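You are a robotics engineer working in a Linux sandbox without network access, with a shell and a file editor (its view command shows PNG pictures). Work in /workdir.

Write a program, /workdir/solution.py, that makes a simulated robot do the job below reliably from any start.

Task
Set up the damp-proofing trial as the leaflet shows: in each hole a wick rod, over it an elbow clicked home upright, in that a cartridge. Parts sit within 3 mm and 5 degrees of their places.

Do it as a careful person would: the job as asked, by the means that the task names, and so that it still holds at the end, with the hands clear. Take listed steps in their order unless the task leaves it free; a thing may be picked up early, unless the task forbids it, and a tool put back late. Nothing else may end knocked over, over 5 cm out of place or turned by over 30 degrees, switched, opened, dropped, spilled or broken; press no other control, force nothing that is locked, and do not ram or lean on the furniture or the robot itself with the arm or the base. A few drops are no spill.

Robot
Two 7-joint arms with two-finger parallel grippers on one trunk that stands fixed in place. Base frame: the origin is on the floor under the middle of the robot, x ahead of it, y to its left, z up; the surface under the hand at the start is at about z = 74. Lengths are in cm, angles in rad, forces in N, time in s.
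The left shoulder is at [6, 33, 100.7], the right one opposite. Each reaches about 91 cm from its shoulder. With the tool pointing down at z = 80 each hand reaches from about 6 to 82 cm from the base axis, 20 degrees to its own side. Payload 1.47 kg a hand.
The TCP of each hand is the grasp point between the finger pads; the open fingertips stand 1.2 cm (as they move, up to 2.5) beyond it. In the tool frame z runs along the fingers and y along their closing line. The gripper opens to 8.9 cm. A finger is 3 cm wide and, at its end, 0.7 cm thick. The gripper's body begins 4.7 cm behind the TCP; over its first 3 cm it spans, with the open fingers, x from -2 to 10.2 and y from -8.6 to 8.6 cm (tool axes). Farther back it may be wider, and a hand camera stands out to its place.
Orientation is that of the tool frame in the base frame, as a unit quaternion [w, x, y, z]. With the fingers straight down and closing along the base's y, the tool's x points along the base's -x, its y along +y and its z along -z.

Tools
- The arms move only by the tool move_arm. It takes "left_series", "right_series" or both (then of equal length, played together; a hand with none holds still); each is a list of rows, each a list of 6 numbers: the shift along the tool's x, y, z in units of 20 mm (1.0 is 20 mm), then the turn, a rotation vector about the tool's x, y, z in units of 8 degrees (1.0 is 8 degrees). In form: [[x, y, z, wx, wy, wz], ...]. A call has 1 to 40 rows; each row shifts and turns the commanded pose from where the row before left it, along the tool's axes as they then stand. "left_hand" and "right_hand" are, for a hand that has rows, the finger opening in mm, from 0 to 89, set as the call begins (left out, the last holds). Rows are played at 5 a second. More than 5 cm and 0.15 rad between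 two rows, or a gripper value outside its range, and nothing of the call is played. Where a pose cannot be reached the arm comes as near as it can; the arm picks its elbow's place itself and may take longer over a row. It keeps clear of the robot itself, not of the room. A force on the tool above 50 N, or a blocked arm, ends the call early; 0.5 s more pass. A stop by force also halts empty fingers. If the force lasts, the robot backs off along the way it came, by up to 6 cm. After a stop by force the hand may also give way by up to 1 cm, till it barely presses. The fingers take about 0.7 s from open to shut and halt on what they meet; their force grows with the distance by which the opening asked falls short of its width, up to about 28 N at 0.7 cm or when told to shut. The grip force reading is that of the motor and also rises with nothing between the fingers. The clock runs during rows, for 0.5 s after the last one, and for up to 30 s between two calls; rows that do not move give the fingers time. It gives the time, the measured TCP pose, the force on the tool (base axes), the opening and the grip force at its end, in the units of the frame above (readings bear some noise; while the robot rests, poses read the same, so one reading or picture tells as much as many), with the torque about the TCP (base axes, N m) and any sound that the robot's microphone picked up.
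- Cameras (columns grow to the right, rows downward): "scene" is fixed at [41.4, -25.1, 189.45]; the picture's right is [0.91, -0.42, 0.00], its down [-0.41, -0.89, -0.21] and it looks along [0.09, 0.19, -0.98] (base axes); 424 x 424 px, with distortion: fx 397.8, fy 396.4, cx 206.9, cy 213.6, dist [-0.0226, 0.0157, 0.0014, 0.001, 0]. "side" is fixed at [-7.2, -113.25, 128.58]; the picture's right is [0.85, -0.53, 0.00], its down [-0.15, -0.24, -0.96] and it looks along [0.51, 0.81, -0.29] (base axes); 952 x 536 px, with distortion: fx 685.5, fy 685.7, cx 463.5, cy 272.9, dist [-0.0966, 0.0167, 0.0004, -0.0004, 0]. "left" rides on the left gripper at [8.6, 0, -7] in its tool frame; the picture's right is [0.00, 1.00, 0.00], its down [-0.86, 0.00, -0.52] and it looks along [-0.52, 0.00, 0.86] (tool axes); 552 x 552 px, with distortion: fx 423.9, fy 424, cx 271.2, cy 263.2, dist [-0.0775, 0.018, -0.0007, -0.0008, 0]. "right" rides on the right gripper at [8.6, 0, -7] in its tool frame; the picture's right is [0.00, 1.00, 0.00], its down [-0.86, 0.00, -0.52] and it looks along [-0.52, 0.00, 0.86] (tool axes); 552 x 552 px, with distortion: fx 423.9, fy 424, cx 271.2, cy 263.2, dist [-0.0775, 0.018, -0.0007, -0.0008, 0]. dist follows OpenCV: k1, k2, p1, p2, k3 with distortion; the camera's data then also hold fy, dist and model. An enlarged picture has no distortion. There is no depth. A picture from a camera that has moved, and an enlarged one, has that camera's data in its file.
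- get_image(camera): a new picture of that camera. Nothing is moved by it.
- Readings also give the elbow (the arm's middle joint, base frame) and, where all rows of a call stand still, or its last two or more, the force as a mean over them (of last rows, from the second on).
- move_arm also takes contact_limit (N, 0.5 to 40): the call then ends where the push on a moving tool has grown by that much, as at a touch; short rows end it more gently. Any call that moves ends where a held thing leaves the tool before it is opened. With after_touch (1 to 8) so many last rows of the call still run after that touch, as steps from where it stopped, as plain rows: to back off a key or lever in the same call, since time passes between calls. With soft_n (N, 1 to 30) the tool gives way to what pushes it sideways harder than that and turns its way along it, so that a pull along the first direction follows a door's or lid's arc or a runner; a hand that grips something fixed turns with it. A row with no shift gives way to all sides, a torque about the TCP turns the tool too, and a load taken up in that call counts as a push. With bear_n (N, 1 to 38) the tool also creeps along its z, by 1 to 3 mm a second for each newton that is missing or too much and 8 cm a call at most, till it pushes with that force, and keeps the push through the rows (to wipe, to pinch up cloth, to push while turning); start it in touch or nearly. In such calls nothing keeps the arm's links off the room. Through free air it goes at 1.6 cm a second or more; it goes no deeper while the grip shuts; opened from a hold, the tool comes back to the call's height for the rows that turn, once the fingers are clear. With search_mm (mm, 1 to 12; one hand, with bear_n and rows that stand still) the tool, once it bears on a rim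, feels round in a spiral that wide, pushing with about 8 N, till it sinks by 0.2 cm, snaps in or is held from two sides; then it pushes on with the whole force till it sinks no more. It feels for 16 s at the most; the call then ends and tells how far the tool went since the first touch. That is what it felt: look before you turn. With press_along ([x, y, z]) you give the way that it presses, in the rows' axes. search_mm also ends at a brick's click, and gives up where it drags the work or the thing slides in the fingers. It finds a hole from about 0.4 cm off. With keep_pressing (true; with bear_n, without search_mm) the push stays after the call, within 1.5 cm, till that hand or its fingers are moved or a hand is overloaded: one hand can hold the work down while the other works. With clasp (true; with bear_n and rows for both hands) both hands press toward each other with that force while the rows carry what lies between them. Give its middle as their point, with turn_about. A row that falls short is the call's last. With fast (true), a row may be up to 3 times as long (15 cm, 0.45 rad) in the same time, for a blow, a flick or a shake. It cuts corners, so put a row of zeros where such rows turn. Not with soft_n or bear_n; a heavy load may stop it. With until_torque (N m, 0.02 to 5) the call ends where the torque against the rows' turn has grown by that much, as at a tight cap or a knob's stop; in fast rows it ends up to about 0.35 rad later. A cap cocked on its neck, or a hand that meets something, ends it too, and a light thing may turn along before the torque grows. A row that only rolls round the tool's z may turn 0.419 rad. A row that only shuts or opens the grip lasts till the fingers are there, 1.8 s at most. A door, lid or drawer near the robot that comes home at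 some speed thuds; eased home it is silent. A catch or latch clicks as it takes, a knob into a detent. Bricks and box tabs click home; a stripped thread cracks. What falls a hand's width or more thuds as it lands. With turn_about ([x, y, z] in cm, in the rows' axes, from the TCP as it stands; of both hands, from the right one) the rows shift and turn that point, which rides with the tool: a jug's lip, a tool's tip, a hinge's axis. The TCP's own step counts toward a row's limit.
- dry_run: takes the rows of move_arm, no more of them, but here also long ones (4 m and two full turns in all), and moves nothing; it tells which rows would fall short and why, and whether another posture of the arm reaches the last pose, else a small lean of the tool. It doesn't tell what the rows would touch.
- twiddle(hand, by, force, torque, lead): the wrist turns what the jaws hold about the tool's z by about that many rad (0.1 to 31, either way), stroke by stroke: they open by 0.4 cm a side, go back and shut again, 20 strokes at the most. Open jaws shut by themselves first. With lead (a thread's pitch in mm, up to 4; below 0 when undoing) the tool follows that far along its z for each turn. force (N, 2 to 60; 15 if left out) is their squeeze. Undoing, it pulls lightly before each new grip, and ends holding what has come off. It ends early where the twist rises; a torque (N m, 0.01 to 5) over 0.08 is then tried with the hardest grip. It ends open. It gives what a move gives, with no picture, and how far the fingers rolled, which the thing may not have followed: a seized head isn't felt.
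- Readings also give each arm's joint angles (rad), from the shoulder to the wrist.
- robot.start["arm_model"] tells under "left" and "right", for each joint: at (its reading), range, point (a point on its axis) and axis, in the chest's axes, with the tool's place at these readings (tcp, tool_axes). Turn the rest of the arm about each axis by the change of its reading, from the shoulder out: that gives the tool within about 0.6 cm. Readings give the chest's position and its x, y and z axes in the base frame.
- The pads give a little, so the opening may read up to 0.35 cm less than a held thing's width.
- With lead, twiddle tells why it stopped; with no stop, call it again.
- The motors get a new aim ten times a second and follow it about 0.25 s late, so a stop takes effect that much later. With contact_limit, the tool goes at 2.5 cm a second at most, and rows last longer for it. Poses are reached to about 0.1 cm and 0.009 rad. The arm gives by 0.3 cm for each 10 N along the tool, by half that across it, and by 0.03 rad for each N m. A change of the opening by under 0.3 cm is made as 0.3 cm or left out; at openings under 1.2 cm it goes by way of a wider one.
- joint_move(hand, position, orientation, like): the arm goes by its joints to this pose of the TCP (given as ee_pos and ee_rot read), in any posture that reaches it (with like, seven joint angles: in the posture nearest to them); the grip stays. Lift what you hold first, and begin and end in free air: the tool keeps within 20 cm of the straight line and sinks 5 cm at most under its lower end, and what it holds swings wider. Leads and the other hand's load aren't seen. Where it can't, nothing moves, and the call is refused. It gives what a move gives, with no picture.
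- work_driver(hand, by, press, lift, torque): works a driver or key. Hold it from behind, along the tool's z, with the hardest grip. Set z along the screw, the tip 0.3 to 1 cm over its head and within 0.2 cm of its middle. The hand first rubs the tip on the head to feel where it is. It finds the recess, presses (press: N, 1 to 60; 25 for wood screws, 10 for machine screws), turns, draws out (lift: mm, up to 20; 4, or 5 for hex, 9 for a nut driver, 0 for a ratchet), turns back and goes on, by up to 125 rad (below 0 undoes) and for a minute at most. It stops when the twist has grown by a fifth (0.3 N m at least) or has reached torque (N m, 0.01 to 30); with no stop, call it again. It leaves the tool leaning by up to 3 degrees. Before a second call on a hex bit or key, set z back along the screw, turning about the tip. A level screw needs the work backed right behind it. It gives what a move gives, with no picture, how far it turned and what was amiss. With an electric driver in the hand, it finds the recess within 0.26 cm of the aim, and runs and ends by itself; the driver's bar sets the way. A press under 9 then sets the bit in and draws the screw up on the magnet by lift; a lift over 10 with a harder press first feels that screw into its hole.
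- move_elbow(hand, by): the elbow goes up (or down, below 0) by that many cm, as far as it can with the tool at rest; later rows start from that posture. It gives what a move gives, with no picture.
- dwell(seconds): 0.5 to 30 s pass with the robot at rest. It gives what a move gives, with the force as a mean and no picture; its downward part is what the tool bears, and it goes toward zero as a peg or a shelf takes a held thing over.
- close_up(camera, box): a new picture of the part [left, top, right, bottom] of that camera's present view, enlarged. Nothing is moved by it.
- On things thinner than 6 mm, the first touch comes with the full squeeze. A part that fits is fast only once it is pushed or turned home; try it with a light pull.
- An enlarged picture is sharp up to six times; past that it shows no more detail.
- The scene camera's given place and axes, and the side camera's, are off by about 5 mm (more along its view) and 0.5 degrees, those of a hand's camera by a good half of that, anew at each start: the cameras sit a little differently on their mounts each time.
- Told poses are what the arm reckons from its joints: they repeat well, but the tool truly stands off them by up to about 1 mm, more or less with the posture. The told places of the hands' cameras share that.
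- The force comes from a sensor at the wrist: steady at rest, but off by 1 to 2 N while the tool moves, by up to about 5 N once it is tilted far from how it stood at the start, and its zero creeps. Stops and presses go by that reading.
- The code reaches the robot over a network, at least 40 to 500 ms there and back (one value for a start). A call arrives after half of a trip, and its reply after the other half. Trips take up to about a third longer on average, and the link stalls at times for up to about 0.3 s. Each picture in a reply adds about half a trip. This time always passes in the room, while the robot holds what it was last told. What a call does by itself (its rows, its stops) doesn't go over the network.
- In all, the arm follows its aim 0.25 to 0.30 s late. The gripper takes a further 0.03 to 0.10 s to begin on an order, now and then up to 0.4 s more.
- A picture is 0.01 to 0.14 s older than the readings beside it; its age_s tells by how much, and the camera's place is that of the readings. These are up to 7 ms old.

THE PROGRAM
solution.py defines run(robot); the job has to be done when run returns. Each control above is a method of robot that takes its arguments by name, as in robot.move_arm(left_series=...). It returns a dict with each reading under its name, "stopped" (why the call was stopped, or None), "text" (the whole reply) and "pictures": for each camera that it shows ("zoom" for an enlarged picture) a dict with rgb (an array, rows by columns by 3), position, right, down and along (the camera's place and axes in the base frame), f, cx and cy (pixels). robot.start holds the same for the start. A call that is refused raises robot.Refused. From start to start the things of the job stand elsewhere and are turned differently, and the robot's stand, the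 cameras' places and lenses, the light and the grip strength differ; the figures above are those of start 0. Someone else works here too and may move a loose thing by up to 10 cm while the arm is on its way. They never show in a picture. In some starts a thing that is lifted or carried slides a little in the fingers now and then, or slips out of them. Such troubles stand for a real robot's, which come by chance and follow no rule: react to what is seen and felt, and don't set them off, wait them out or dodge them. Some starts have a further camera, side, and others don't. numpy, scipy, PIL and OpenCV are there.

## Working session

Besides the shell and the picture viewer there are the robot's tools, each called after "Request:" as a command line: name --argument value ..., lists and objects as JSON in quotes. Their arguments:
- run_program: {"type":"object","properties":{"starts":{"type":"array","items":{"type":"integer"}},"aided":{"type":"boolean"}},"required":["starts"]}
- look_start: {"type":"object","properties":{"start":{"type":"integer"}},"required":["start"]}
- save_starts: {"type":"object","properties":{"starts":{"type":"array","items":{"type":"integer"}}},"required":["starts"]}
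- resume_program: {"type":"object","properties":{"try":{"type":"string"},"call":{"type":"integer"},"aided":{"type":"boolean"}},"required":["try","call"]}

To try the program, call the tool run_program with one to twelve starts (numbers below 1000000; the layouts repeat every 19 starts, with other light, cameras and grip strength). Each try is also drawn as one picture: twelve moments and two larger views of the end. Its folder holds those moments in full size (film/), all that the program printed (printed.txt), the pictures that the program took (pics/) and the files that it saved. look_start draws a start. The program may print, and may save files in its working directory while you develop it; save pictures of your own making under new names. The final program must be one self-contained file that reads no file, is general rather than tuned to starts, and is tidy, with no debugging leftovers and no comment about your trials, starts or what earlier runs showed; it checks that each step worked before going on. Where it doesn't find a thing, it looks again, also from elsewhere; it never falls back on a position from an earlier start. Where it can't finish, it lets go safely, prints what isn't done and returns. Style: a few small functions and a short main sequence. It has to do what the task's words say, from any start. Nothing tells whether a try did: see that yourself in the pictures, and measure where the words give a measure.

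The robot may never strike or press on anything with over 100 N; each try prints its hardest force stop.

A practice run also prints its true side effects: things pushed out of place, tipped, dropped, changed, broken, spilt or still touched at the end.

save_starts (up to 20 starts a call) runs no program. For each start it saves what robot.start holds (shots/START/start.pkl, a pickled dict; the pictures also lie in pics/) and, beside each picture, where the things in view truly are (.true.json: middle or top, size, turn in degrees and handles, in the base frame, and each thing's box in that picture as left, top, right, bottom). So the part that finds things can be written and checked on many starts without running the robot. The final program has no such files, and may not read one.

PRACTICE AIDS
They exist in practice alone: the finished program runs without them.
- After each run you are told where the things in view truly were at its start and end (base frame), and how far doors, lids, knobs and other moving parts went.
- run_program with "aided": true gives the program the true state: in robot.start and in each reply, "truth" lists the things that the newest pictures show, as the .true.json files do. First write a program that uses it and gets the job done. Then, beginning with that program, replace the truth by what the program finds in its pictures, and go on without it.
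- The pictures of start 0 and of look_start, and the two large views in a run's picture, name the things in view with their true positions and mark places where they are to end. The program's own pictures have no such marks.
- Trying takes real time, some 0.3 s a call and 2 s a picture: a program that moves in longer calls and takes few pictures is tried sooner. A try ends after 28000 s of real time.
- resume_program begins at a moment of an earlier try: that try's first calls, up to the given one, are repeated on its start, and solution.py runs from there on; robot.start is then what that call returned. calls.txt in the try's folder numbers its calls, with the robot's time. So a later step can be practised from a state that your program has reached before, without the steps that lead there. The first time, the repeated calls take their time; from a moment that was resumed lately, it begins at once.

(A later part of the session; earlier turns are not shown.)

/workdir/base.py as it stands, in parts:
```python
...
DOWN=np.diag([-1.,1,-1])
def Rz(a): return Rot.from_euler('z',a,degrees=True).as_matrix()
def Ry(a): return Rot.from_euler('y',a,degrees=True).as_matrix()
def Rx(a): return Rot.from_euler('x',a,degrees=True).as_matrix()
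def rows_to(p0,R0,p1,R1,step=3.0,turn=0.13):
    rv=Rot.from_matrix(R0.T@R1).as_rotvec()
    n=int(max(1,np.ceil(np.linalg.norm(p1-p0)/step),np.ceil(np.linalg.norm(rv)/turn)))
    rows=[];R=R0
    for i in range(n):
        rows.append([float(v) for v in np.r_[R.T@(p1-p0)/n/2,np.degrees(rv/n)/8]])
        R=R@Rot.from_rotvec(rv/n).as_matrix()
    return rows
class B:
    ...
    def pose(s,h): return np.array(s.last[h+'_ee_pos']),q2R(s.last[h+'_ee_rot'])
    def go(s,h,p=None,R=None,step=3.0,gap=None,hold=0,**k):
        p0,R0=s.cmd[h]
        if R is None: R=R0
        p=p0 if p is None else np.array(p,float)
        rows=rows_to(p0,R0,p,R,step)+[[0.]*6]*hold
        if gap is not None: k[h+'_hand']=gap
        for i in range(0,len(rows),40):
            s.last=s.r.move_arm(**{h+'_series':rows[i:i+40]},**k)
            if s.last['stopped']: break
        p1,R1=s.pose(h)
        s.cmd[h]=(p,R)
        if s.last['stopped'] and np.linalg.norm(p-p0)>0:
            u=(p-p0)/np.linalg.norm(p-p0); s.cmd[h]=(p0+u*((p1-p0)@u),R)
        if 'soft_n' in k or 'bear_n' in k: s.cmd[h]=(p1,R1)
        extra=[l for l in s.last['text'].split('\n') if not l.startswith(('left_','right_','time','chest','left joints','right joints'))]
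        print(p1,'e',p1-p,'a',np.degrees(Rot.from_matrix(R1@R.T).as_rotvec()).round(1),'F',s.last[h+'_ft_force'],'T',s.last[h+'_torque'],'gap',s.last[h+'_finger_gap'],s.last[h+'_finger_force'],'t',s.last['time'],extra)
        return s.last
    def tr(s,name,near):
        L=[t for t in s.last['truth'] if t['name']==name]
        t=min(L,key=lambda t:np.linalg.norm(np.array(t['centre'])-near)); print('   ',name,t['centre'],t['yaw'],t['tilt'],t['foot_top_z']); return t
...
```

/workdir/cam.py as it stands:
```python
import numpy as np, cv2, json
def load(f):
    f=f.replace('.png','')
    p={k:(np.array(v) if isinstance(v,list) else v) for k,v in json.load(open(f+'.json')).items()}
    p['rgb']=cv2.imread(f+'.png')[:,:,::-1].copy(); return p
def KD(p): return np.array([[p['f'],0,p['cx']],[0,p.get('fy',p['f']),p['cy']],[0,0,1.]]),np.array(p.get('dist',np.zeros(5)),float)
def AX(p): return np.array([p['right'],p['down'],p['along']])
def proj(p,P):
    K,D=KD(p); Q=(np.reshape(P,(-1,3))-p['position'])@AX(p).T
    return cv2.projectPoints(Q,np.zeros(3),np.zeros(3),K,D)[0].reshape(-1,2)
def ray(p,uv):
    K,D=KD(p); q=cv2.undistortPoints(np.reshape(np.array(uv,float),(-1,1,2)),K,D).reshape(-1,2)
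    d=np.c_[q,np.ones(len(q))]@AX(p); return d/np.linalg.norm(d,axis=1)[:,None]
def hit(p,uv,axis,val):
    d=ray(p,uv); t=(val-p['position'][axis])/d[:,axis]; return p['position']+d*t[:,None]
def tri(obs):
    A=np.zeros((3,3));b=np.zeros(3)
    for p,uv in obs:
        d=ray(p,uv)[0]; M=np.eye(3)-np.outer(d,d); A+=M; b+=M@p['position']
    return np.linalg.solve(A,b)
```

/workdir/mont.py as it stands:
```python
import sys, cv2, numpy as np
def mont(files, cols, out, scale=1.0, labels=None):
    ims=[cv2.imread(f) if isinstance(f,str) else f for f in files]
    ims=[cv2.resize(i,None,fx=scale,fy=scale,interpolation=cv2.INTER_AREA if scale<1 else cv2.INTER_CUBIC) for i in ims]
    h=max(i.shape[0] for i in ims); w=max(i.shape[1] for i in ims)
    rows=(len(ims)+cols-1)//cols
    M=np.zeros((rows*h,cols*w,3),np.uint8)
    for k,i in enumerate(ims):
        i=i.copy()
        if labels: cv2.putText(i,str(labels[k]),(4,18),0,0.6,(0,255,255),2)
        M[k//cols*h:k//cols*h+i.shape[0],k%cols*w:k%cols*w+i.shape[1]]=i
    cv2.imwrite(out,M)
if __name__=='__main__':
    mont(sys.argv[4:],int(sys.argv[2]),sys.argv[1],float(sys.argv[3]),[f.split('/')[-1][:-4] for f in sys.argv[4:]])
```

View /workdir/v/a.png

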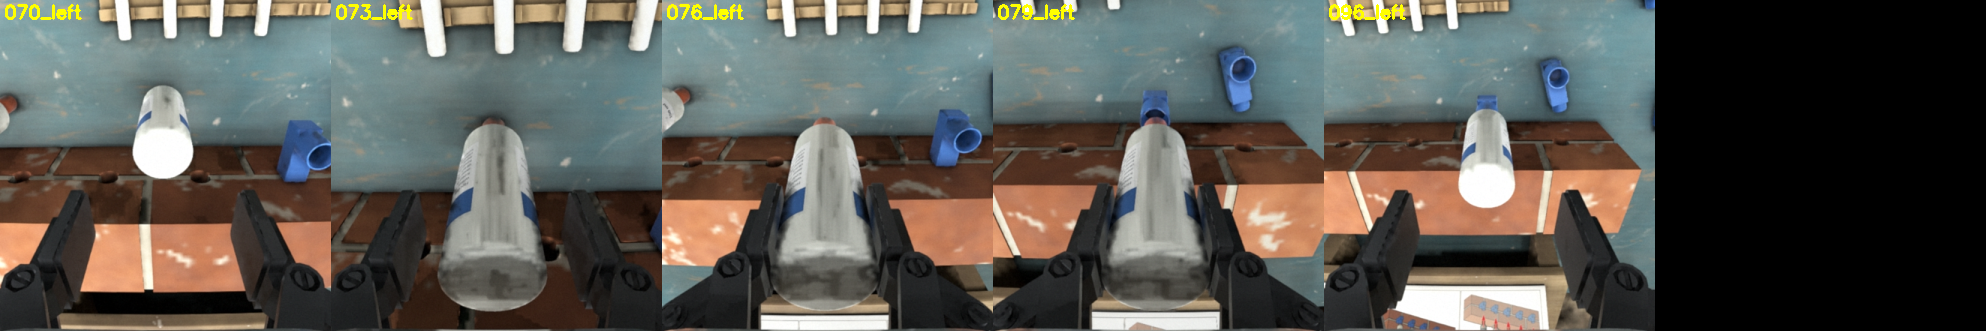

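```bash
cd /workdir; df -h . | tail -1
cat base.py > solution.py; cat >> solution.py <<'E'
def run(robot):
    b=B(robot)
    b.go('left',[45,14,102],DOWN)
    b.go('right',[45,-25,112],Rz(45)@DOWN)
    b.go('right',[45,-12,112],Rz(90)@Ry(-59)@DOWN)
    robot.get_image(camera='right')
    b.go('left',[45,14,102],Rz(90)@DOWN)
    robot.get_image(camera='right')
    b.go('left',gap=20,hold=3)
    robot.get_image(camera='right')
    b.go('right',[35,-35,112],DOWN)
    b.go('left',[45,30,102],DOWN)
    for p,yaw in (([46,62,85],-29),([36,59,85],-60),([30,45,85],-90)):
        p0,R0=b.cmd['left']
        rows=rows_to(p0,R0,np.array(p),Rz(yaw)@DOWN,step=100,turn=1)
        print(robot.dry_run(left_series=rows)['text'])
    r=b.go('left',[46,62,90],Rz(-29)@DOWN); print(r['left_joint angles'],r['left_elbow'])
    r=b.go('left',[45,30,102],DOWN); print(r['left_joint angles'],r['left_elbow'])
    r=b.go('left',[30,45,115],DOWN); print(r['left_joint angles'],r['left_elbow'])
    r=b.go('right',[30,-45,115],DOWN); print(r['right_joint angles'],r['right_elbow'])
E
```

```text
/dev/vda        252G  1.5G   80G   2% /
```

Request:
run_program --starts '[0]'

```text
start 0: the program ran to its end; ended at 32 s after 17 calls; force stops 0; side effects: none; picture: runs/009_start0/film.png
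truly, at the start (base frame, cm): wick rod middle [41.5, 13.2, 76.0], turned -88.0 degrees; fluid cartridge middle [70.7, -39.0, 81.2], turned 169.0 degrees; wick rod middle [41.7, 8.7, 76.0], turned -88.0 degrees; fluid cartridge middle [54.7, -19.8, 81.2], turned -169.0 degrees; wick rod middle [41.8, 4.4, 76.0], turned -88.0 degrees; fluid cartridge middle [53.9, -1.0, 81.2], turned 83.0 degrees; wick rod middle [41.9, -0.1, 76.0], turned -88.0 degrees; fluid cartridge middle [48.8, -45.1, 81.2], turned 31.0 degrees; wick rod middle [42.0, -4.6, 76.0], turned -88.0 degrees; fluid cartridge middle [71.8, -30.5, 81.2], turned 113.0 degrees; feed elbow middle [49.7, 45.7, 76.5], turned -114.0 degrees; feed elbow middle [41.3, 24.6, 76.5], turned -83.0 degrees; feed elbow middle [41.2, 33.1, 76.5], turned -67.0 degrees; feed elbow middle [58.9, 40.8, 76.5], turned -81.0 degrees; feed elbow middle [55.1, 22.8, 76.5], turned -72.0 degrees; wick rest middle [41.8, 4.3, 74.9], turned -88.0 degrees
truly, at the end (base frame, cm): wick rod middle [41.5, 13.2, 76.0], turned -88.0 degrees; fluid cartridge middle [70.7, -39.0, 81.2], turned 169.0 degrees; wick rod middle [41.7, 8.7, 76.0], turned -88.0 degrees; fluid cartridge middle [54.7, -19.8, 81.2], turned -169.0 degrees; wick rod middle [41.8, 4.4, 76.0], turned -88.0 degrees; fluid cartridge middle [53.9, -1.0, 81.2], turned 83.0 degrees; wick rod middle [41.9, -0.1, 76.0], turned -88.0 degrees; fluid cartridge middle [48.8, -45.1, 81.2], turned 31.0 degrees; wick rod middle [42.0, -4.6, 76.0], turned -88.0 degrees; fluid cartridge middle [71.8, -30.5, 81.2], turned 113.0 degrees; feed elbow middle [49.7, 45.7, 76.5], turned -114.0 degrees; feed elbow middle [41.3, 24.6, 76.5], turned -83.0 degrees; feed elbow middle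 [41.2, 33.1, 76.5], turned -67.0 degrees; feed elbow middle [58.9, 40.8, 76.5], turned -81.0 degrees; feed elbow middle [55.1, 22.8, 76.5], turned -72.0 degrees
6 101.98] e [ 0.03 -0.04 -0.02] a [0.1 0.1 0. ] F [0.2, 0.0, 0.0] T [0.0, 0.01, -0.01] gap 8.88 0.1 t 1.3 []
[ 44.87 -24.99 112.08] e [-0.13  0.01  0.08] a [-0.   0.1  0. ] F [0.1, -0.2, -0.1] T [0.03, 0.02, 0.0] gap 8.88 0.1 t 4.3 []
[ 44.9  -15.7  112.06] e [-0.1  -3.7   0.06] a [-16.2   6.7 -11.8] F [-2.1, -0.7, 2.5] T [-0.18, -0.2, -0.19] gap 8.88 0.1 t 7.4 ['right hand out of reach, approached as far as the arm can: row 8 (row 8: joint 2, 7 at its end (1 is at the shoulder); short by 1.1 cm and 0.122 rad)']
[ 44.94  13.92 102.03] e [-0.06 -0.08  0.03] a [ 0.   0.  -0.2] F [0.0, 0.2, -0.1] T [-0.03, 0.01, 0.0] gap 8.88 0.0 t 11.0 []
[ 44.97  13.98 102.04] e [-0.03 -0.02  0.04] a [ 0.   0.  -0.2] F [0.0, 0.1, -0.2] T [-0.02, 0.0, 0.0] gap 2.0 0.1 t 13.5 []
[ 30.96 -35.16 119.56] e [-4.04 -0.16  7.56] a [-16.    6.9 -11.8] F [1.1, 0.7, -0.7] T [-0.13, 0.18, -0.04] gap 8.88 0.1 t 17.5 []
[ 44.98  29.99 102.  ] e [-0.02 -0.01  0.  ] a [-0.1  0.  -0.2] F [-0.1, -0.1, 0.1] T [0.02, 0.0, 0.0] gap 1.96 0.0 t 20.8 []
left hand would fall short: row 1 (row 1: joint 7 at its end (1 is at the shoulder); short by 9.8 cm and 0.14 rad; another posture of the arm reaches the last pose)
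left hand would fall short: row 2 (row 2: joint 2, 7 at its end (1 is at the shoulder); short by 14.3 cm and 0.419 rad; another posture of the arm reaches the last pose)
left hand would fall short: row 2 (row 2: joint 2, 7 at its end (1 is at the shoulder); short by 11.3 cm and 0.663 rad; another posture of the arm reaches the last pose)
[45.68 53.76 93.05] e [-0.32 -8.24  3.05] a [0.  0.1 7.4] F [-0.1, 0.1, 0.0] T [-0.01, -0.02, -0.01] gap 1.96 0.1 t 24.3 ['left hand out of reach, approached as far as the arm can: row 10 (row 10: joint 7 at its end (1 is at the shoulder); short by 2.9 cm and 0.035 rad)']
[1.616, -1.829, -0.944, 2.049, -1.525, 2.241, -3.061] [11.6, 61.91, 96.19]
[ 48.85  21.91 105.11] e [ 3.85 -8.09  3.11] a [ 0.1 -0.1  7.5] F [-0.2, 0.2, -0.4] T [-0.02, -0.01, -0.01] gap 1.96 0.1 t 27.4 []
[2.248, -1.309, -0.977, 1.824, -1.124, 2.046, -1.89] [26.69, 51.69, 111.11]
[ 31.96  34.88 118.08] e [  1.96 -10.12   3.08] a [-0.2 -0.1  7.7] F [0.0, 0.3, 0.0] T [-0.03, 0.0, 0.0] gap 1.96 0.1 t 29.9 []
[1.88, -1.269, -0.492, 1.852, -0.717, 2.379, -1.85] [16.39, 57.59, 113.79]
[ 24.68 -42.72 125.64] e [-5.32  2.28 10.64] a [-15.9   6.8 -11.6] F [1.5, 0.9, -0.7] T [-0.16, 0.24, -0.05] gap 8.88 0.0 t 31.5 []
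[1.883, -1.037, -0.407, 1.506, -0.583, 2.834, -1.766] [15.0, -54.01, 119.79]
```

```bash
cd /workdir; D=$(ls -d runs/* | tail -1); P=$D/pics; F=($(ls $P/*.png | grep -v 000_ | tail -6)); python3 - ${F[@]} <<'E'
import sys
from cam import *
from mont import mont
ims=[]
for k,f in enumerate(sys.argv[1:]):
    p=load(f); im=(255*(p['rgb'][:,:,::-1]/255.)**0.7).astype(np.uint8).copy()
    for x in range(-12,13,2):
        for z in range(-2,25,2):
            u=proj(p,[45+x,14,102+z])[0]; cv2.circle(im,tuple(np.round(u).astype(int)),2 if x==0 or z==0 else 1,(0,0,255),-1)
    ims.append(im[::-1,::-1].copy())
mont(ims,3,'v/a.png',1.15)
E
```

```text
(no output)
```

View /workdir/v/a.png

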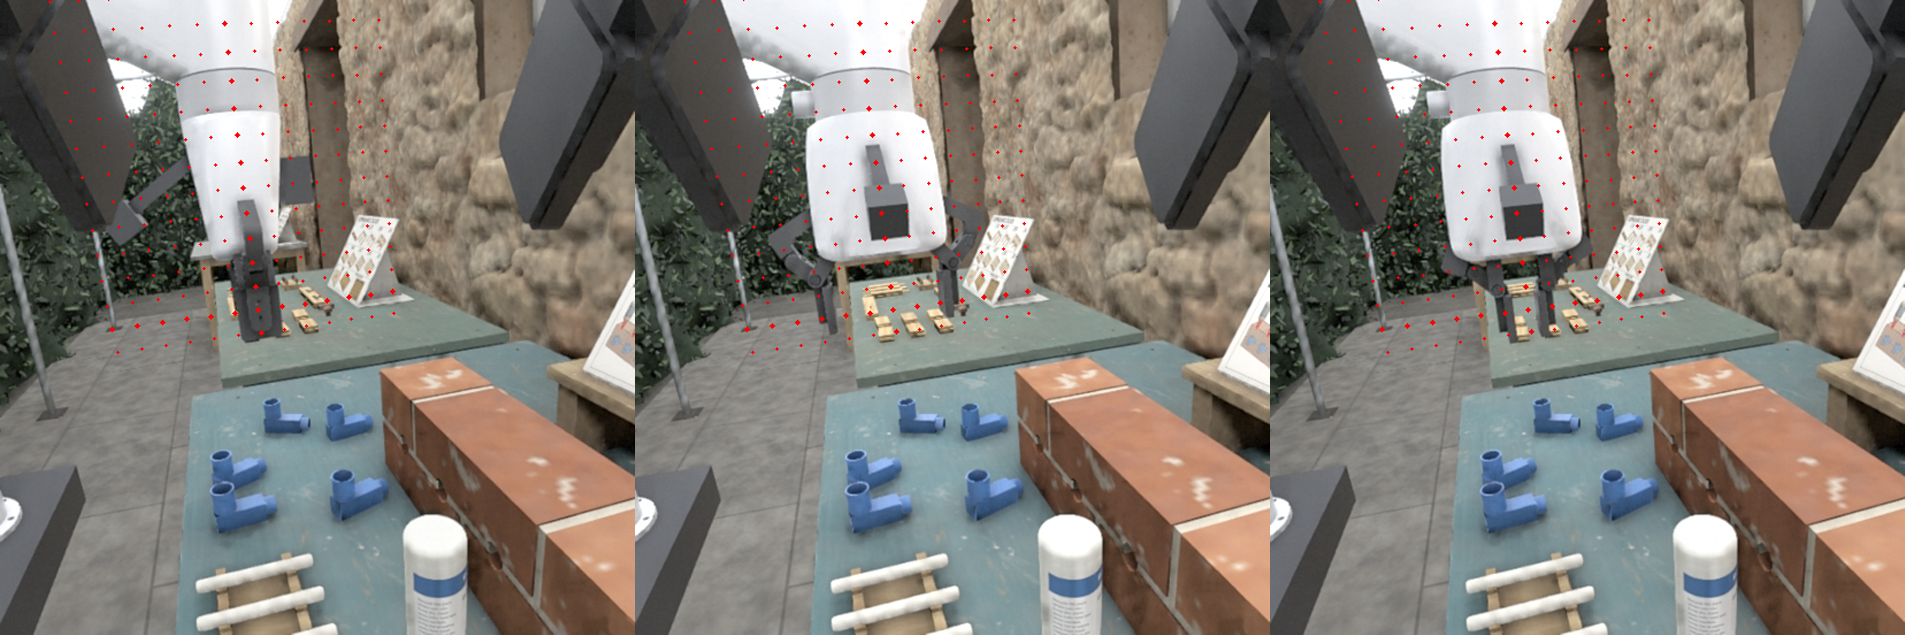

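```bash
cd /workdir
sed -i "s/'left joints','right joints')/'left joints','right joints','stops so')/" base.py; tail -1 runs/008_start0/calls.txt; cat base.py > solution.py; cat >> solution.py <<'E'
def run(robot):
    b=B(robot); S=[56.2,13,90]
    foot=np.array([56.2,13,82.2])
    for rx,ry in ((0,0),(0,-3),(3,0),(0,0)):
        t=b.tr('fluid cartridge',S)
        u=np.array(t['centre'])-foot; u/=np.linalg.norm(u)
        R=Rot.from_rotvec(np.cross([0,0,1],u)).as_matrix()
        b.go('left',foot+u*12.6,R@DOWN); b.go('left',gap=0)
        R=Rx(rx)@Ry(ry)
        b.go('left',foot+R[:,2]*12.6,R@DOWN,hold=3); b.tr('fluid cartridge',S)
        b.go('left',gap=70,hold=3)
    b.tr('fluid cartridge',S)
E
```

```text
76 101.7 s close_up
```

Request:
resume_program --try "008_start0" --call 76 --aided true

```text
start 0: the program ran to its end; ended at 127 s after 16 calls; force stops 0; side effects: none; picture: runs/010_start0/film.png
truly, at the start (base frame, cm): wick rod middle [41.5, 13.2, 76.0], turned -88.0 degrees; fluid cartridge middle [70.7, -39.0, 81.2], turned 169.0 degrees; wick rod middle [41.7, 8.7, 76.0], turned -88.0 degrees; fluid cartridge middle [54.7, -19.8, 81.2], turned -169.0 degrees; wick rod middle [41.8, 4.4, 76.0], turned -88.0 degrees; fluid cartridge middle [53.9, -1.0, 81.2], turned 83.0 degrees; wick rod middle [41.9, -0.1, 76.0], turned -88.0 degrees; fluid cartridge middle [48.8, -45.1, 81.2], turned 31.0 degrees; wick rod middle [42.0, -4.6, 76.0], turned -88.0 degrees; fluid cartridge middle [71.8, -30.5, 81.2], turned 113.0 degrees; feed elbow middle [49.7, 45.7, 76.5], turned -114.0 degrees; feed elbow middle [41.3, 24.6, 76.5], turned -83.0 degrees; feed elbow middle [41.2, 33.1, 76.5], turned -67.0 degrees; feed elbow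 middle [58.9, 40.8, 76.5], turned -81.0 degrees; feed elbow middle [55.1, 22.8, 76.5], turned -72.0 degrees; wick rest middle [41.8, 4.3, 74.9], turned -88.0 degrees
truly, at the end (base frame, cm): fluid cartridge middle [70.7, -39.0, 81.2], turned 169.0 degrees; wick rod middle [41.7, 8.6, 76.0], turned -88.0 degrees; fluid cartridge middle [54.7, -19.8, 81.2], turned -169.0 degrees; wick rod middle [41.8, 4.1, 76.0], turned -88.0 degrees; fluid cartridge middle [56.2, 13.0, 89.5], turned 83.0 degrees; wick rod middle [42.0, -0.4, 76.0], turned -88.0 degrees; fluid cartridge middle [48.8, -45.1, 81.2], turned 31.0 degrees; wick rod middle [42.1, -4.9, 76.0], turned -88.0 degrees; fluid cartridge middle [71.8, -30.5, 81.2], turned 113.0 degrees; feed elbow middle [49.7, 45.7, 76.5], turned -114.0 degrees; feed elbow middle [58.5, 13.0, 82.3], turned -90.0 degrees; feed elbow middle [41.2, 33.1, 76.5], turned -67.0 degrees; feed elbow middle [58.9, 40.8, 76.5], turned -81.0 degrees; feed elbow middle [55.1, 22.8, 76.5], turned -72.0 degrees; wick rest middle [41.8, 4.2, 74.9], turned -88.0 degrees; leaflet middle [95.1, 1.6, 99.3], turned -90.0 degrees
]
[56.73 13.01 94.76] e [ 0.01  0.01 -0.03] a [0.2 0.2 0.2] F [0.0, -0.1, -0.1] T [0.01, 0.0, -0.01] gap 6.96 0.0 t 103.5 []
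[56.72 13.   94.8 ] e [0.   0.   0.01] a [0.2 0.1 0.1] F [-0.2, 0.3, -0.2] T [0.01, -0.02, 0.0] gap 4.16 28.1 t 104.8 []
[56.24 12.98 94.8 ] e [ 0.04 -0.02  0.  ] a [ 0.3 -0.2  0.1] F [0.5, -0.1, -0.2] T [0.03, -0.16, -0.01] gap 4.16 27.4 t 106.4 []
    fluid cartridge [56.2, 13.0, 89.5] 83.0 1 [82.2, 96.8]
[56.25 12.99 94.79] e [ 0.05 -0.01 -0.01] a [-0.2  0.   0.1] F [0.0, -0.1, -0.1] T [0.01, 0.0, -0.01] gap 6.96 0.1 t 108.1 []
    fluid cartridge [56.2, 13.0, 89.5] 83.0 1 [82.2, 96.8]
[56.24 12.99 94.8 ] e [ 0.04 -0.01  0.  ] a [-0.2  0.   0.1] F [-0.1, -0.1, -0.1] T [0.02, -0.02, -0.01] gap 6.96 0.1 t 109.1 []
[56.25 12.99 94.8 ] e [ 0.05 -0.01  0.  ] a [-0.2  0.   0.1] F [-0.1, 0.0, 0.1] T [0.02, -0.02, -0.01] gap 4.12 28.1 t 110.4 []
[55.73 13.03 94.79] e [0.19 0.03 0.01] a [-0.5 -0.3  0.2] F [5.3, -0.7, -0.1] T [-0.1, -0.03, -0.04] gap 4.12 28.1 t 112.0 []
    fluid cartridge [56.0, 13.0, 89.5] 83.0 3 [82.2, 96.9]
[55.74 13.04 94.79] e [0.2  0.04 0.01] a [-0.5 -0.3  0.2] F [0.0, 0.0, -0.1] T [0.0, -0.01, -0.01] gap 6.96 0.0 t 114.1 []
    fluid cartridge [56.0, 13.0, 89.5] 83.0 3 [82.2, 96.9]
[55.88 13.   94.8 ] e [0.03 0.   0.  ] a [-0.2  0.1  0.2] F [-0.1, -0.1, -0.2] T [0.01, -0.02, 0.0] gap 6.96 0.1 t 115.0 []
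[55.87 13.   94.79] e [ 0.02  0.   -0.01] a [-0.2  0.1  0.2] F [-0.1, -0.1, -0.2] T [-0.01, -0.01, -0.01] gap 4.12 27.5 t 116.9 []
[56.14 12.37 94.8 ] e [-0.06  0.03  0.02] a [-0.  -0.   0.2] F [-0.3, 0.5, -0.1] T [0.0, 0.01, -0.02] gap 4.12 27.7 t 118.5 []
    fluid cartridge [56.1, 12.7, 89.5] 83.0 3 [82.1, 96.9]
[56.14 12.37 94.8 ] e [-0.06  0.03  0.02] a [-0.  -0.   0.2] F [-0.2, 0.0, -0.1] T [0.01, -0.02, 0.0] gap 6.96 0.1 t 120.2 []
    fluid cartridge [56.1, 12.7, 89.5] 83.0 3 [82.1, 96.9]
[56.01 12.43 94.78] e [-0.02 -0.05 -0.01] a [ 0.3 -0.1  0.2] F [-0.2, -0.1, -0.2] T [0.01, -0.02, -0.01] gap 6.96 0.0 t 121.1 []
[56.02 12.43 94.81] e [-0.01 -0.05  0.02] a [ 0.3 -0.1  0.2] F [-0.1, 0.0, -0.1] T [0.01, -0.02, 0.0] gap 4.12 27.3 t 123.0 []
[56.16 13.02 94.81] e [-0.04  0.02  0.01] a [-0.3 -0.2  0.2] F [-0.5, -0.3, -0.2] T [-0.07, -0.01, 0.0] gap 4.12 26.9 t 124.6 []
    fluid cartridge [56.2, 13.0, 89.5] 83.0 1 [82.2, 96.8]
[56.16 13.02 94.81] e [-0.04  0.02  0.01] a [-0.3 -0.2  0.2] F [0.0, -0.1, -0.2] T [0.02, -0.01, -0.01] gap 6.96 0.0 t 126.5 []
    fluid cartridge [56.2, 13.0, 89.5] 83.0 1 [82.2, 96.8]
```

```bash
cd /workdir; cat base.py > solution.py; cat >> solution.py <<'E'
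def run(robot):
    b=B(robot)
    p,R=b.pose('left'); H=np.array([60.8,13,81.0])
    def rolled(a,dx): return H+Rx(a)@(p-H)+[dx,0,0],Rx(a)@R
    def look():
        b.go('left',gap=45,hold=2); q,Q=b.cmd['left']; b.go('left',p+[-1,0,7],R); robot.get_image(camera='left'); b.tr('feed elbow',p); b.go('left',q,Q); b.go('left',gap=0)
    b.go('left',*rolled(5,-0.1))
    for dd in (0.5,0.7,0.9,1.1,1.3,1.5):
        r=b.go('left',*rolled(5,dd),step=0.3,hold=2)
        if r['stopped'] or 'snap' in r['text']: break
    b.go('left',*rolled(5,0.15),hold=2)
    look()
    b.go('left',*rolled(0,0.15),hold=2)
    look()
    b.go('left',*rolled(0,-0.4),hold=2);b.tr('feed elbow',p)
E
```

```text
(no output)
```

Request:
resume_program --try "006_start0" --call 38 --aided true

```text
start 0: the program ran to its end; ended at 80 s after 19 calls; force stops 0; side effects: feed elbow1 is still touched; picture: runs/011_start0/film.png
truly, at the start (base frame, cm): wick rod middle [41.5, 13.2, 76.0], turned -88.0 degrees; fluid cartridge middle [70.7, -39.0, 81.2], turned 169.0 degrees; wick rod middle [41.7, 8.7, 76.0], turned -88.0 degrees; fluid cartridge middle [54.7, -19.8, 81.2], turned -169.0 degrees; wick rod middle [41.8, 4.4, 76.0], turned -88.0 degrees; fluid cartridge middle [53.9, -1.0, 81.2], turned 83.0 degrees; wick rod middle [41.9, -0.1, 76.0], turned -88.0 degrees; fluid cartridge middle [48.8, -45.1, 81.2], turned 31.0 degrees; wick rod middle [42.0, -4.6, 76.0], turned -88.0 degrees; fluid cartridge middle [71.8, -30.5, 81.2], turned 113.0 degrees; feed elbow middle [49.7, 45.7, 76.5], turned -114.0 degrees; feed elbow middle [41.3, 24.6, 76.5], turned -83.0 degrees; feed elbow middle [41.2, 33.1, 76.5], turned -67.0 degrees; feed elbow middle [58.9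, 40.8, 76.5], turned -81.0 degrees; feed elbow middle [55.1, 22.8, 76.5], turned -72.0 degrees; wick rest middle [41.8, 4.3, 74.9], turned -88.0 degrees
truly, at the end (base frame, cm): fluid cartridge middle [70.7, -39.0, 81.2], turned 169.0 degrees; wick rod middle [41.7, 8.6, 76.0], turned -88.0 degrees; fluid cartridge middle [54.7, -19.8, 81.2], turned -169.0 degrees; wick rod middle [41.8, 4.1, 76.0], turned -88.0 degrees; fluid cartridge middle [53.9, -1.0, 81.2], turned 83.0 degrees; wick rod middle [42.0, -0.4, 76.0], turned -88.0 degrees; fluid cartridge middle [48.8, -45.1, 81.2], turned 31.0 degrees; wick rod middle [42.1, -4.9, 76.0], turned -88.0 degrees; fluid cartridge middle [71.8, -30.5, 81.2], turned 113.0 degrees; feed elbow middle [49.7, 45.7, 76.5], turned -114.0 degrees; feed elbow middle [58.5, 12.9, 82.3], turned -90.0 degrees; feed elbow middle [41.2, 33.1, 76.5], turned -67.0 degrees; feed elbow middle [58.9, 40.8, 76.5], turned -81.0 degrees; feed elbow middle [55.1, 22.8, 76.5], turned -72.0 degrees; wick rest middle [41.8, 4.2, 74.9], turned -88.0 degrees; leaflet middle [95.1, 1.6, 99.3], turned -90.0 degrees
[58.54 12.85 82.78] e [ 0.03 -0.01  0.04] a [ 0.3  0.3 -0.2] F [-0.4, -1.7, -1.4] T [-0.04, 0.01, -0.03] gap 2.4 28.4 t 55.7 []
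[58.69 12.83 82.73] e [-0.42 -0.03 -0.01] a [ 0.3  0.8 -0.1] F [-11.5, 0.3, 3.0] T [0.0, 0.03, 0.03] gap 2.4 27.9 t 57.4 []
[58.71 12.83 82.74] e [-0.6  -0.03 -0.  ] a [ 0.4  0.9 -0.2] F [-15.9, 1.4, 4.0] T [-0.01, 0.08, 0.05] gap 2.4 27.7 t 58.8 []
[58.72 12.83 82.75] e [-0.79 -0.03  0.01] a [ 0.4  1.1 -0.2] F [-18.8, 1.5, 5.2] T [-0.02, 0.1, 0.07] gap 2.4 27.8 t 60.1 []
[58.74 12.83 82.76] e [-0.97 -0.03  0.02] a [ 0.4  1.4 -0.2] F [-24.9, 2.5, 9.0] T [0.0, 0.14, 0.08] gap 2.4 27.8 t 61.4 []
[58.85 12.78 82.74] e [-1.06 -0.08 -0.  ] a [ 0.6  1.4 -0. ] F [-26.8, 3.0, 8.3] T [0.07, 0.05, 0.12] gap 2.4 27.6 t 62.8 ['heard: snap']
[58.84 12.79 82.73] e [ 0.08 -0.07 -0.01] a [0.4 0.9 0.1] F [2.9, -1.9, -1.8] T [0.08, 0.41, 0.06] gap 2.4 28.2 t 64.1 []
[58.84 12.79 82.73] e [ 0.08 -0.07 -0.01] a [0.4 0.9 0.1] F [-0.3, 0.1, -0.1] T [-0.01, -0.05, -0.01] gap 4.52 0.1 t 66.1 []
[57.54 13.03 89.72] e [-0.07  0.02 -0.03] a [0.1 0.2 0. ] F [-0.2, 0.2, -0.1] T [-0.03, -0.03, -0.01] gap 4.52 0.0 t 67.4 []
    feed elbow [58.5, 12.9, 82.3] -90.0 90 [79.7, 85.0]
[58.81 12.86 82.81] e [0.05 0.   0.07] a [ 0.2 -0.   0.2] F [0.0, 0.1, 0.4] T [-0.02, -0.01, -0.01] gap 4.52 0.1 t 69.1 []
[58.75 12.81 82.72] e [-0.01 -0.05 -0.02] a [ 0.2 -0.   0.1] F [0.8, -1.7, 0.1] T [-0.06, -0.05, 0.0] gap 2.4 27.7 t 70.4 []
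[58.75 12.9  82.67] e [-0.01 -0.11 -0.08] a [ 2.1 -0.  -0. ] F [1.0, -3.7, 0.2] T [0.87, -0.01, 0.03] gap 2.48 27.9 t 71.8 []
[58.75 12.89 82.68] e [-0.01 -0.12 -0.07] a [ 2.2 -0.  -0. ] F [-0.3, 0.1, 0.0] T [-0.01, -0.04, -0.01] gap 4.48 0.0 t 73.7 []
[57.63 12.93 89.83] e [ 0.02 -0.08  0.08] a [ 0.2  0.2 -0.1] F [-0.4, -0.1, -0.1] T [0.0, -0.06, -0.01] gap 4.48 0.1 t 75.1 []
    feed elbow [58.5, 12.9, 82.3] -90.0 90 [79.7, 85.0]
[58.74 13.02 82.73] e [-0.02  0.01 -0.02] a [ 0.2  0.3 -0.1] F [-0.3, -0.2, 0.2] T [0.01, -0.04, 0.0] gap 4.48 0.0 t 76.8 []
[58.73 12.95 82.77] e [-0.03 -0.06  0.02] a [ 0.5  0.3 -0.1] F [-1.3, -2.2, 0.2] T [0.09, -0.05, -0.02] gap 2.52 28.2 t 78.1 []
[58.72 12.95 82.78] e [ 0.51 -0.06  0.03] a [ 0.6 -0.   0. ] F [11.7, -4.9, -0.2] T [0.19, 0.04, 0.02] gap 2.52 28.2 t 79.5 []
    feed elbow [58.5, 12.9, 82.3] -90.0 90 [79.7, 85.0]
```

```bash
cd /workdir; D=$(ls -d runs/* | tail -1); head -3 $D/printed.txt; P=$D/pics; F=($(ls $P/*.png | grep -v 000_ | tail -2)); python3 mont.py v/a.png 2 0.8 ${F[@]}
```

```text
[58.54 12.85 82.78] e [ 0.03 -0.01  0.04] a [ 0.3  0.3 -0.2] F [-0.4, -1.7, -1.4] T [-0.04, 0.01, -0.03] gap 2.4 28.4 t 55.7 []
[58.69 12.83 82.73] e [-0.42 -0.03 -0.01] a [ 0.3  0.8 -0.1] F [-11.5, 0.3, 3.0] T [0.0, 0.03, 0.03] gap 2.4 27.9 t 57.4 []
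[58.71 12.83 82.74] e [-0.6  -0.03 -0.  ] a [ 0.4  0.9 -0.2] F [-15.9, 1.4, 4.0] T [-0.01, 0.08, 0.05] gap 2.4 27.7 t 58.8 []
```

View /workdir/v/a.png

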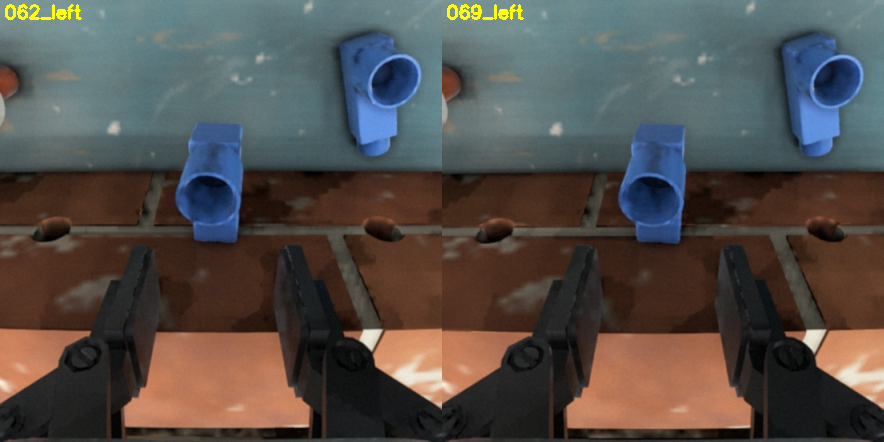

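```bash
cd /workdir
cat > kin.py <<'E'
import numpy as np
from scipy.spatial.transform import Rotation as Rot
class Kin:
    def __init__(self, start, hand):
        m=start['arm_model'][hand]
        self.at,self.axis,self.range=np.array(m['at']),np.array(m['axis']),np.array(m['range'])
        chest=np.array(start['chest position'])
        self.point=np.array(m['point'])+chest
        self.tcp=np.array(m['tcp'])+chest
        self.tool=np.array(m['tool_axes']).T
        self.side=1 if hand=='left' else -1
    def fk(self,q):
        n=len(q)
        turns=Rot.from_rotvec(((q-self.at)[:,:,None]*self.axis).reshape(-1,3)).as_matrix().reshape(n,7,3,3)
        R,t=np.tile(np.eye(3),(n,1,1)),np.zeros((n,3))
        axes,pts=np.zeros((n,7,3)),np.zeros((n,7,3))
        for j in range(7):
            axes[:,j],pts[:,j]=R@self.axis[j],R@self.point[j]+t
            R=R@turns[:,j]
            t=pts[:,j]-R@self.point[j]
        p=R@self.tcp+t
        J=np.concatenate([np.cross(axes,p[:,None]-pts),axes*30],2).transpose(0,2,1)
        return p,R@self.tool,J,pts
    def ik(self,p,R,swivels):
        q=np.tile(self.at,(len(swivels),1))
        return q
E
python3 - <<'E'
import pickle,numpy as np
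from kin import *
from base import *
d=pickle.load(open('shots/0/start.pkl','rb'))
K=Kin(d,'left'); Kr=Kin(d,'right')
for k,q in ((K,[1.018,0.211,-0.578,2.402,-0.162,0.251,-2.517]),(Kr,[0.785,-0.956,-0.452,2.283,-0.372,1.751,-2.698]),(K,[0]*7),(Kr,[0]*7),(K,[0,0,0,1.57,0,1.57,0]),(Kr,[0,0,0,1.57,0,1.57,0]),(K,[1.57,0,0,1.57,0,1.57,-3]),(Kr,[1.57,0,0,1.57,0,1.57,-3]),(K,[1.57,-.5,0,1.57,0,1.57,-3]),(Kr,[1.57,-.5,0,1.57,0,1.57,-3])):
    p,R,J,pts=k.fk(np.array([q],float)); print(k.side,q,p[0],'x',R[0][:,0],'z',R[0][:,2],'elbow',pts[0,3])
for s in (3,7,12): 
    d=pickle.load(open(f'shots/{s}/start.pkl','rb')); print(Kin(d,'left').fk(np.zeros((1,7)))[0],Kin(d,'right').fk(np.zeros((1,7)))[0],d['arm_model']['left']['at'],d['arm_model']['right']['at'])
E
```

```text
1 [1.018, 0.211, -0.578, 2.402, -0.162, 0.251, -2.517] [51.77 12.96 82.7 ] x [-0.94 -0.01 -0.34] z [ 0.34 -0.   -0.94] elbow [ 13.92  25.62 128.45]
-1 [0.785, -0.956, -0.452, 2.283, -0.372, 1.751, -2.698] [ 29.98 -35.06 110.05] x [-1.  0. -0.] z [ 0. -0. -1.] elbow [ -7.39 -49.62 121.48]
1 [0, 0, 0, 0, 0, 0, 0] [ -4.11  32.98 188.96] x [-1.  0. -0.] z [-0.  0.  1.] elbow [ 11.25  33.   130.02]
-1 [0, 0, 0, 0, 0, 0, 0] [ -4.11 -33.01 188.96] x [-1. -0. -0.] z [-0. -0.  1.] elbow [ 11.24 -33.01 130.02]
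1 [0, 0, 0, 1.57, 0, 1.57, 0] [ 53.14  32.98 113.13] x [ 1. -0.  0.] z [ 0.  0. -1.] elbow [ 11.25  33.   130.02]
-1 [0, 0, 0, 1.57, 0, 1.57, 0] [ 53.14 -33.01 113.14] x [ 1. -0.  0.] z [ 0. -0. -1.] elbow [ 11.24 -33.01 130.02]
1 [1.57, 0, 0, 1.57, 0, 1.57, -3] [  6.05 -14.15 113.13] x [-0.14  0.99 -0.  ] z [ 0. -0. -1.] elbow [  6.01  27.74 130.02]
-1 [1.57, 0, 0, 1.57, 0, 1.57, -3] [  6.04  14.12 113.14] x [-0.14 -0.99 -0.  ] z [ 0.  0. -1.] elbow [  6.   -27.77 130.02]
1 [1.57, -0.5, 0, 1.57, 0, 1.57, -3] [  6.04  -2.43 134.21] x [-0.14  0.87 -0.48] z [ 0.   -0.48 -0.88] elbow [  6.    42.43 128.95]
-1 [1.57, -0.5, 0, 1.57, 0, 1.57, -3] [  6.03   2.4  134.21] x [-0.14 -0.87 -0.48] z [ 0.    0.48 -0.88] elbow [  5.99 -42.46 128.95]
[[ -4.09  33.01 188.94]] [[ -4.11 -32.99 188.94]] [1.10636, -0.53791, -0.41469, 1.92999, -0.20892, 1.70711, -2.42548] [1.01648, -0.36739, -0.33964, 1.86715, -0.12008, 1.62228, -2.44922]
[[ -4.12  33.   188.91]] [[ -4.11 -33.   188.91]] [1.0184, -0.38118, -0.53826, 2.0628, -0.19426, 1.41302, -2.5988] [1.03149, -0.41556, -0.36442, 2.05425, -0.14504, 1.47986, -2.43264]
[[ -4.11  33.   188.96]] [[ -4.12 -33.01 188.95]] [-0.99623, -0.47595, 0.57247, 1.88757, 0.25098, 1.65946, 2.68833] [0.48311, 0.14416, 0.21921, 1.59017, -0.03211, 1.41145, -2.43508]
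```

```bash
mkdir -p /workdir/src && cd /workdir; cat > src/a_geom.py <<'E'
"""Damp-proofing trial: a wick rod, an elbow and a cartridge in each hole of the wall."""
import itertools

import cv2
import numpy as np
from scipy.spatial.transform import Rotation


# ---------------------------------------------------------------- poses (4 x 4, cm, degrees)

def frame(position=(0, 0, 0), turn=None):
    pose = np.eye(4)
    pose[:3, 3] = position
    if turn is not None:
        pose[:3, :3] = turn
    return pose


def shift(x=0.0, y=0.0, z=0.0):
    return frame((x, y, z))


def spin(axis, degrees):
    return frame(turn=Rotation.from_euler(axis, degrees, degrees=True).as_matrix())


def twist(vector):
    """The pose made of a shift and a rotation vector."""
    return frame(vector[:3], cv2.Rodrigues(np.asarray(vector[3:], float))[0])


def inverse(pose):
    return frame(-pose[:3, :3].T @ pose[:3, 3], pose[:3, :3].T)


def place(pose, points):
    return np.asarray(points, float) @ pose[:3, :3].T + pose[:3, 3]


def turn_between(a, b):
    """Rotation vector, in base axes, that takes pose a's axes to pose b's."""
    return Rotation.from_matrix(b[:3, :3] @ a[:3, :3].T).as_rotvec()


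def distance(a, b):
    return float(np.linalg.norm(a[:3, 3] - b[:3, 3]))


def angle(a, b):
    return float(np.degrees(np.linalg.norm(turn_between(a, b))))


def heading(vector):
    return float(np.degrees(np.arctan2(vector[1], vector[0])))


def raised(pose, by):
    return shift(z=by) @ pose


def hand_pose(position=(0, 0, 0), yaw=0.0, tilt=0.0):
    """Fingers down and tilted forward toward the yaw's direction; the camera trails behind."""
    return frame(position) @ spin("z", yaw) @ spin("y", 180 - tilt)


def between(a, b, step=3.0, roll=0.0):
    """Poses on the straight way from a to b; roll adds whole turns about the vertical."""
    turn = turn_between(a, b)
    total = np.linalg.norm(turn + (0, 0, 2 * np.pi * roll)) + 0.3 * abs(roll)
    count = int(np.ceil(max(1, distance(a, b) / step, total / 0.13)))
    way = []
    for part in np.arange(1, count + 1) / count:
        axes = spin("z", 360 * roll * part) @ twist(np.r_[0, 0, 0, turn * part]) @ a
        way.append(frame(a[:3, 3] + part * (b[:3, 3] - a[:3, 3]), axes[:3, :3]))
    return way


def rows_along(start, way):
    rows = []
    for before, after in zip([start] + way, way):
        step = inverse(before) @ after
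        turn = Rotation.from_matrix(step[:3, :3]).as_rotvec(degrees=True)
        rows.append(np.r_[step[:3, 3] / 2, turn / 8].tolist())
    return rows
E
cat > src/kin_tmp.py <<'E'


class Kinematics:
    """One arm's joints, to find out where it reaches and in which posture."""

    SWIVELS = np.array([-1.1, -0.8, -0.5, -0.25, 0.0, 0.3, 0.6])

    def __init__(self, start, name):
        model = start["arm_model"][name]
        chest = frame(start["chest position"], np.transpose(start["chest axes"]))
        self.rest, self.limits = np.array(model["at"]), np.array(model["range"])
        self.axes = np.array(model["axis"]) @ chest[:3, :3].T
        self.points = place(chest, model["point"])
        self.tool = chest @ frame(model["tcp"], np.transpose(model["tool_axes"]))
        self.side = 1 if name == "left" else -1

    def forward(self, joints):
        """Tool places, axes and Jacobians for a batch of joint angles."""
        vectors = (joints - self.rest)[:, :, None] * self.axes
        turns = Rotation.from_rotvec(vectors.reshape(-1, 3)).as_matrix().reshape(-1, 7, 3, 3)
        turn, offset = np.tile(np.eye(3), (len(joints), 1, 1)), np.zeros((len(joints), 3))
        axes, points = np.zeros_like(vectors), np.zeros_like(vectors)
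        for j in range(7):
            axes[:, j], points[:, j] = turn @ self.axes[j], turn @ self.points[j] + offset
            turn = turn @ turns[:, j]
            offset = points[:, j] - turn @ self.points[j]
        tcp = turn @ self.tool[:3, 3] + offset
        jacobian = np.concatenate([np.cross(axes, tcp[:, None] - points), 30 * axes], 2)
        return tcp, turn @ self.tool[:3, :3], jacobian.transpose(0, 2, 1)

    def stretch(self, pose):
        """Distance from the shoulder to the wrist; the straight arm spans 64.9 cm."""
        hub = place(pose, (0, 0, -24.7)) - self.points[0]
        along = hub @ pose[:3, 2]
        return float(np.hypot(along, np.linalg.norm(hub - along * pose[:3, 2]) - 7.6))

    def posture(self, pose):
        """Comfortable joint angles for a pose, or None."""
        if self.stretch(pose) > MAX_STRETCH:
            return None
        bearing = np.radians(heading(place(pose, (0, 0, -20)) - self.points[0]))
        joints = np.tile([0, -0.2, 0, 1.7, 0, 1.4, 0.0], (len(self.SWIVELS), 1))
        joints[:, 2] = self.SWIVELS
        joints[:, 0] = -self.side * bearing - self.SWIVELS
        _, turn, jacobian = self.forward(joints)
        roll_axis = jacobian[:, 3:, 6] / 30
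        joints[:, 6] = np.arctan2(np.sum(np.cross(turn[:, :, 0], pose[:3, 0]) * roll_axis, 1),
                                  turn[:, :, 0] @ pose[:3, 0])
        for _ in range(25):
            tcp, turn, jacobian = self.forward(joints)
            off = Rotation.from_matrix(pose[:3, :3] @ turn.transpose(0, 2, 1)).as_rotvec()
            error = np.c_[pose[:3, 3] - tcp, 30 * off]
            if np.abs(error).max() < 0.02:
                break
            jacobian[:, :, 2] = 0
            damped = jacobian @ jacobian.transpose(0, 2, 1) + 2 * np.eye(6)
            change = (jacobian.transpose(0, 2, 1) @ np.linalg.solve(damped, error[:, :, None]))[:, :, 0]
            joints += change / np.maximum(1, np.abs(change).max(1, keepdims=True) / 0.5)
        joints[:, 6] = (joints[:, 6] + np.pi) % (2 * np.pi) - np.pi
        room = np.minimum(joints - self.limits[:, 0], self.limits[:, 1] - joints).min(1)
        cost = np.abs(self.SWIVELS + 0.2) + 4 * np.maximum(0, 0.4 - room)
        cost[(np.abs(error).max(1) > 0.1) | (room < 0.08)] = np.inf
        return joints[cost.argmin()] if np.isfinite(cost.min()) else None
MAX_STRETCH=64.0
E
cat > src/collect.py <<'E'

import pickle
def run(robot):
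    log=[]
    kin={h:Kinematics(robot.start,h) for h in ('left','right')}
    def jump(h,T):
        q=kin[h].posture(T)
        if q is None: print('no ik',h,T[:3,3]); return
        x,y,z,w=Rotation.from_matrix(T[:3,:3]).as_quat()
        try:
            r=robot.joint_move(hand=h,position=T[:3,3].tolist(),orientation=[w,x,y,z],like=q.tolist())
        except robot.Refused as e:
            print('refused',h,T[:3,3],e); return
        print(h[0],np.round(np.array(r[h+'_ee_pos'])-T[:3,3],2),np.round(q,1),np.round(np.abs(q-r[h+'_joint angles']).max(),2),r['time'],r['stopped'])
        return r
    def look(h,tag,r):
        if r is None: return
        g=robot.get_image(camera=h); p=dict(g['pictures'][h]); p['rgb']=cv2.imencode('.png',p['rgb'])[1]
        log.append(dict(hand=h,tag=tag,pic=p,pos=r[h+'_ee_pos'],rot=r[h+'_ee_rot'],gap=r[h+'_finger_gap'],truth=g.get('truth')))
    jump('right',hand_pose((22,-50,112),-50,0))
    for pos,yaw,tilt,tag in (((33,45,111),0,-11,'survey'),((33,16,111),0,-11,'survey'),((50,35,108),-20,-10,'survey'),((38,22,98),0,25,'wall'),((40,2,98),20,30,'wall'),((22,50,112),50,0,None)):
        r=jump('left',hand_pose(pos,yaw,tilt))
        if tag: look('left',tag,r)
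    for pos,yaw,tilt,tag in (((33,-42,111),0,-11,'survey'),((33,-13,111),0,-11,'survey'),((58,-25,108),0,-5,'survey'),((38,-12,98),0,25,'wall'),((40,8,98),-20,30,'wall')):
        look('right',tag,jump('right',hand_pose(pos,yaw,tilt)))
    pickle.dump(log,open('log.pkl','wb'))
E
cat src/a_geom.py src/kin_tmp.py src/collect.py > solution.py
```

```text
(no output)
```

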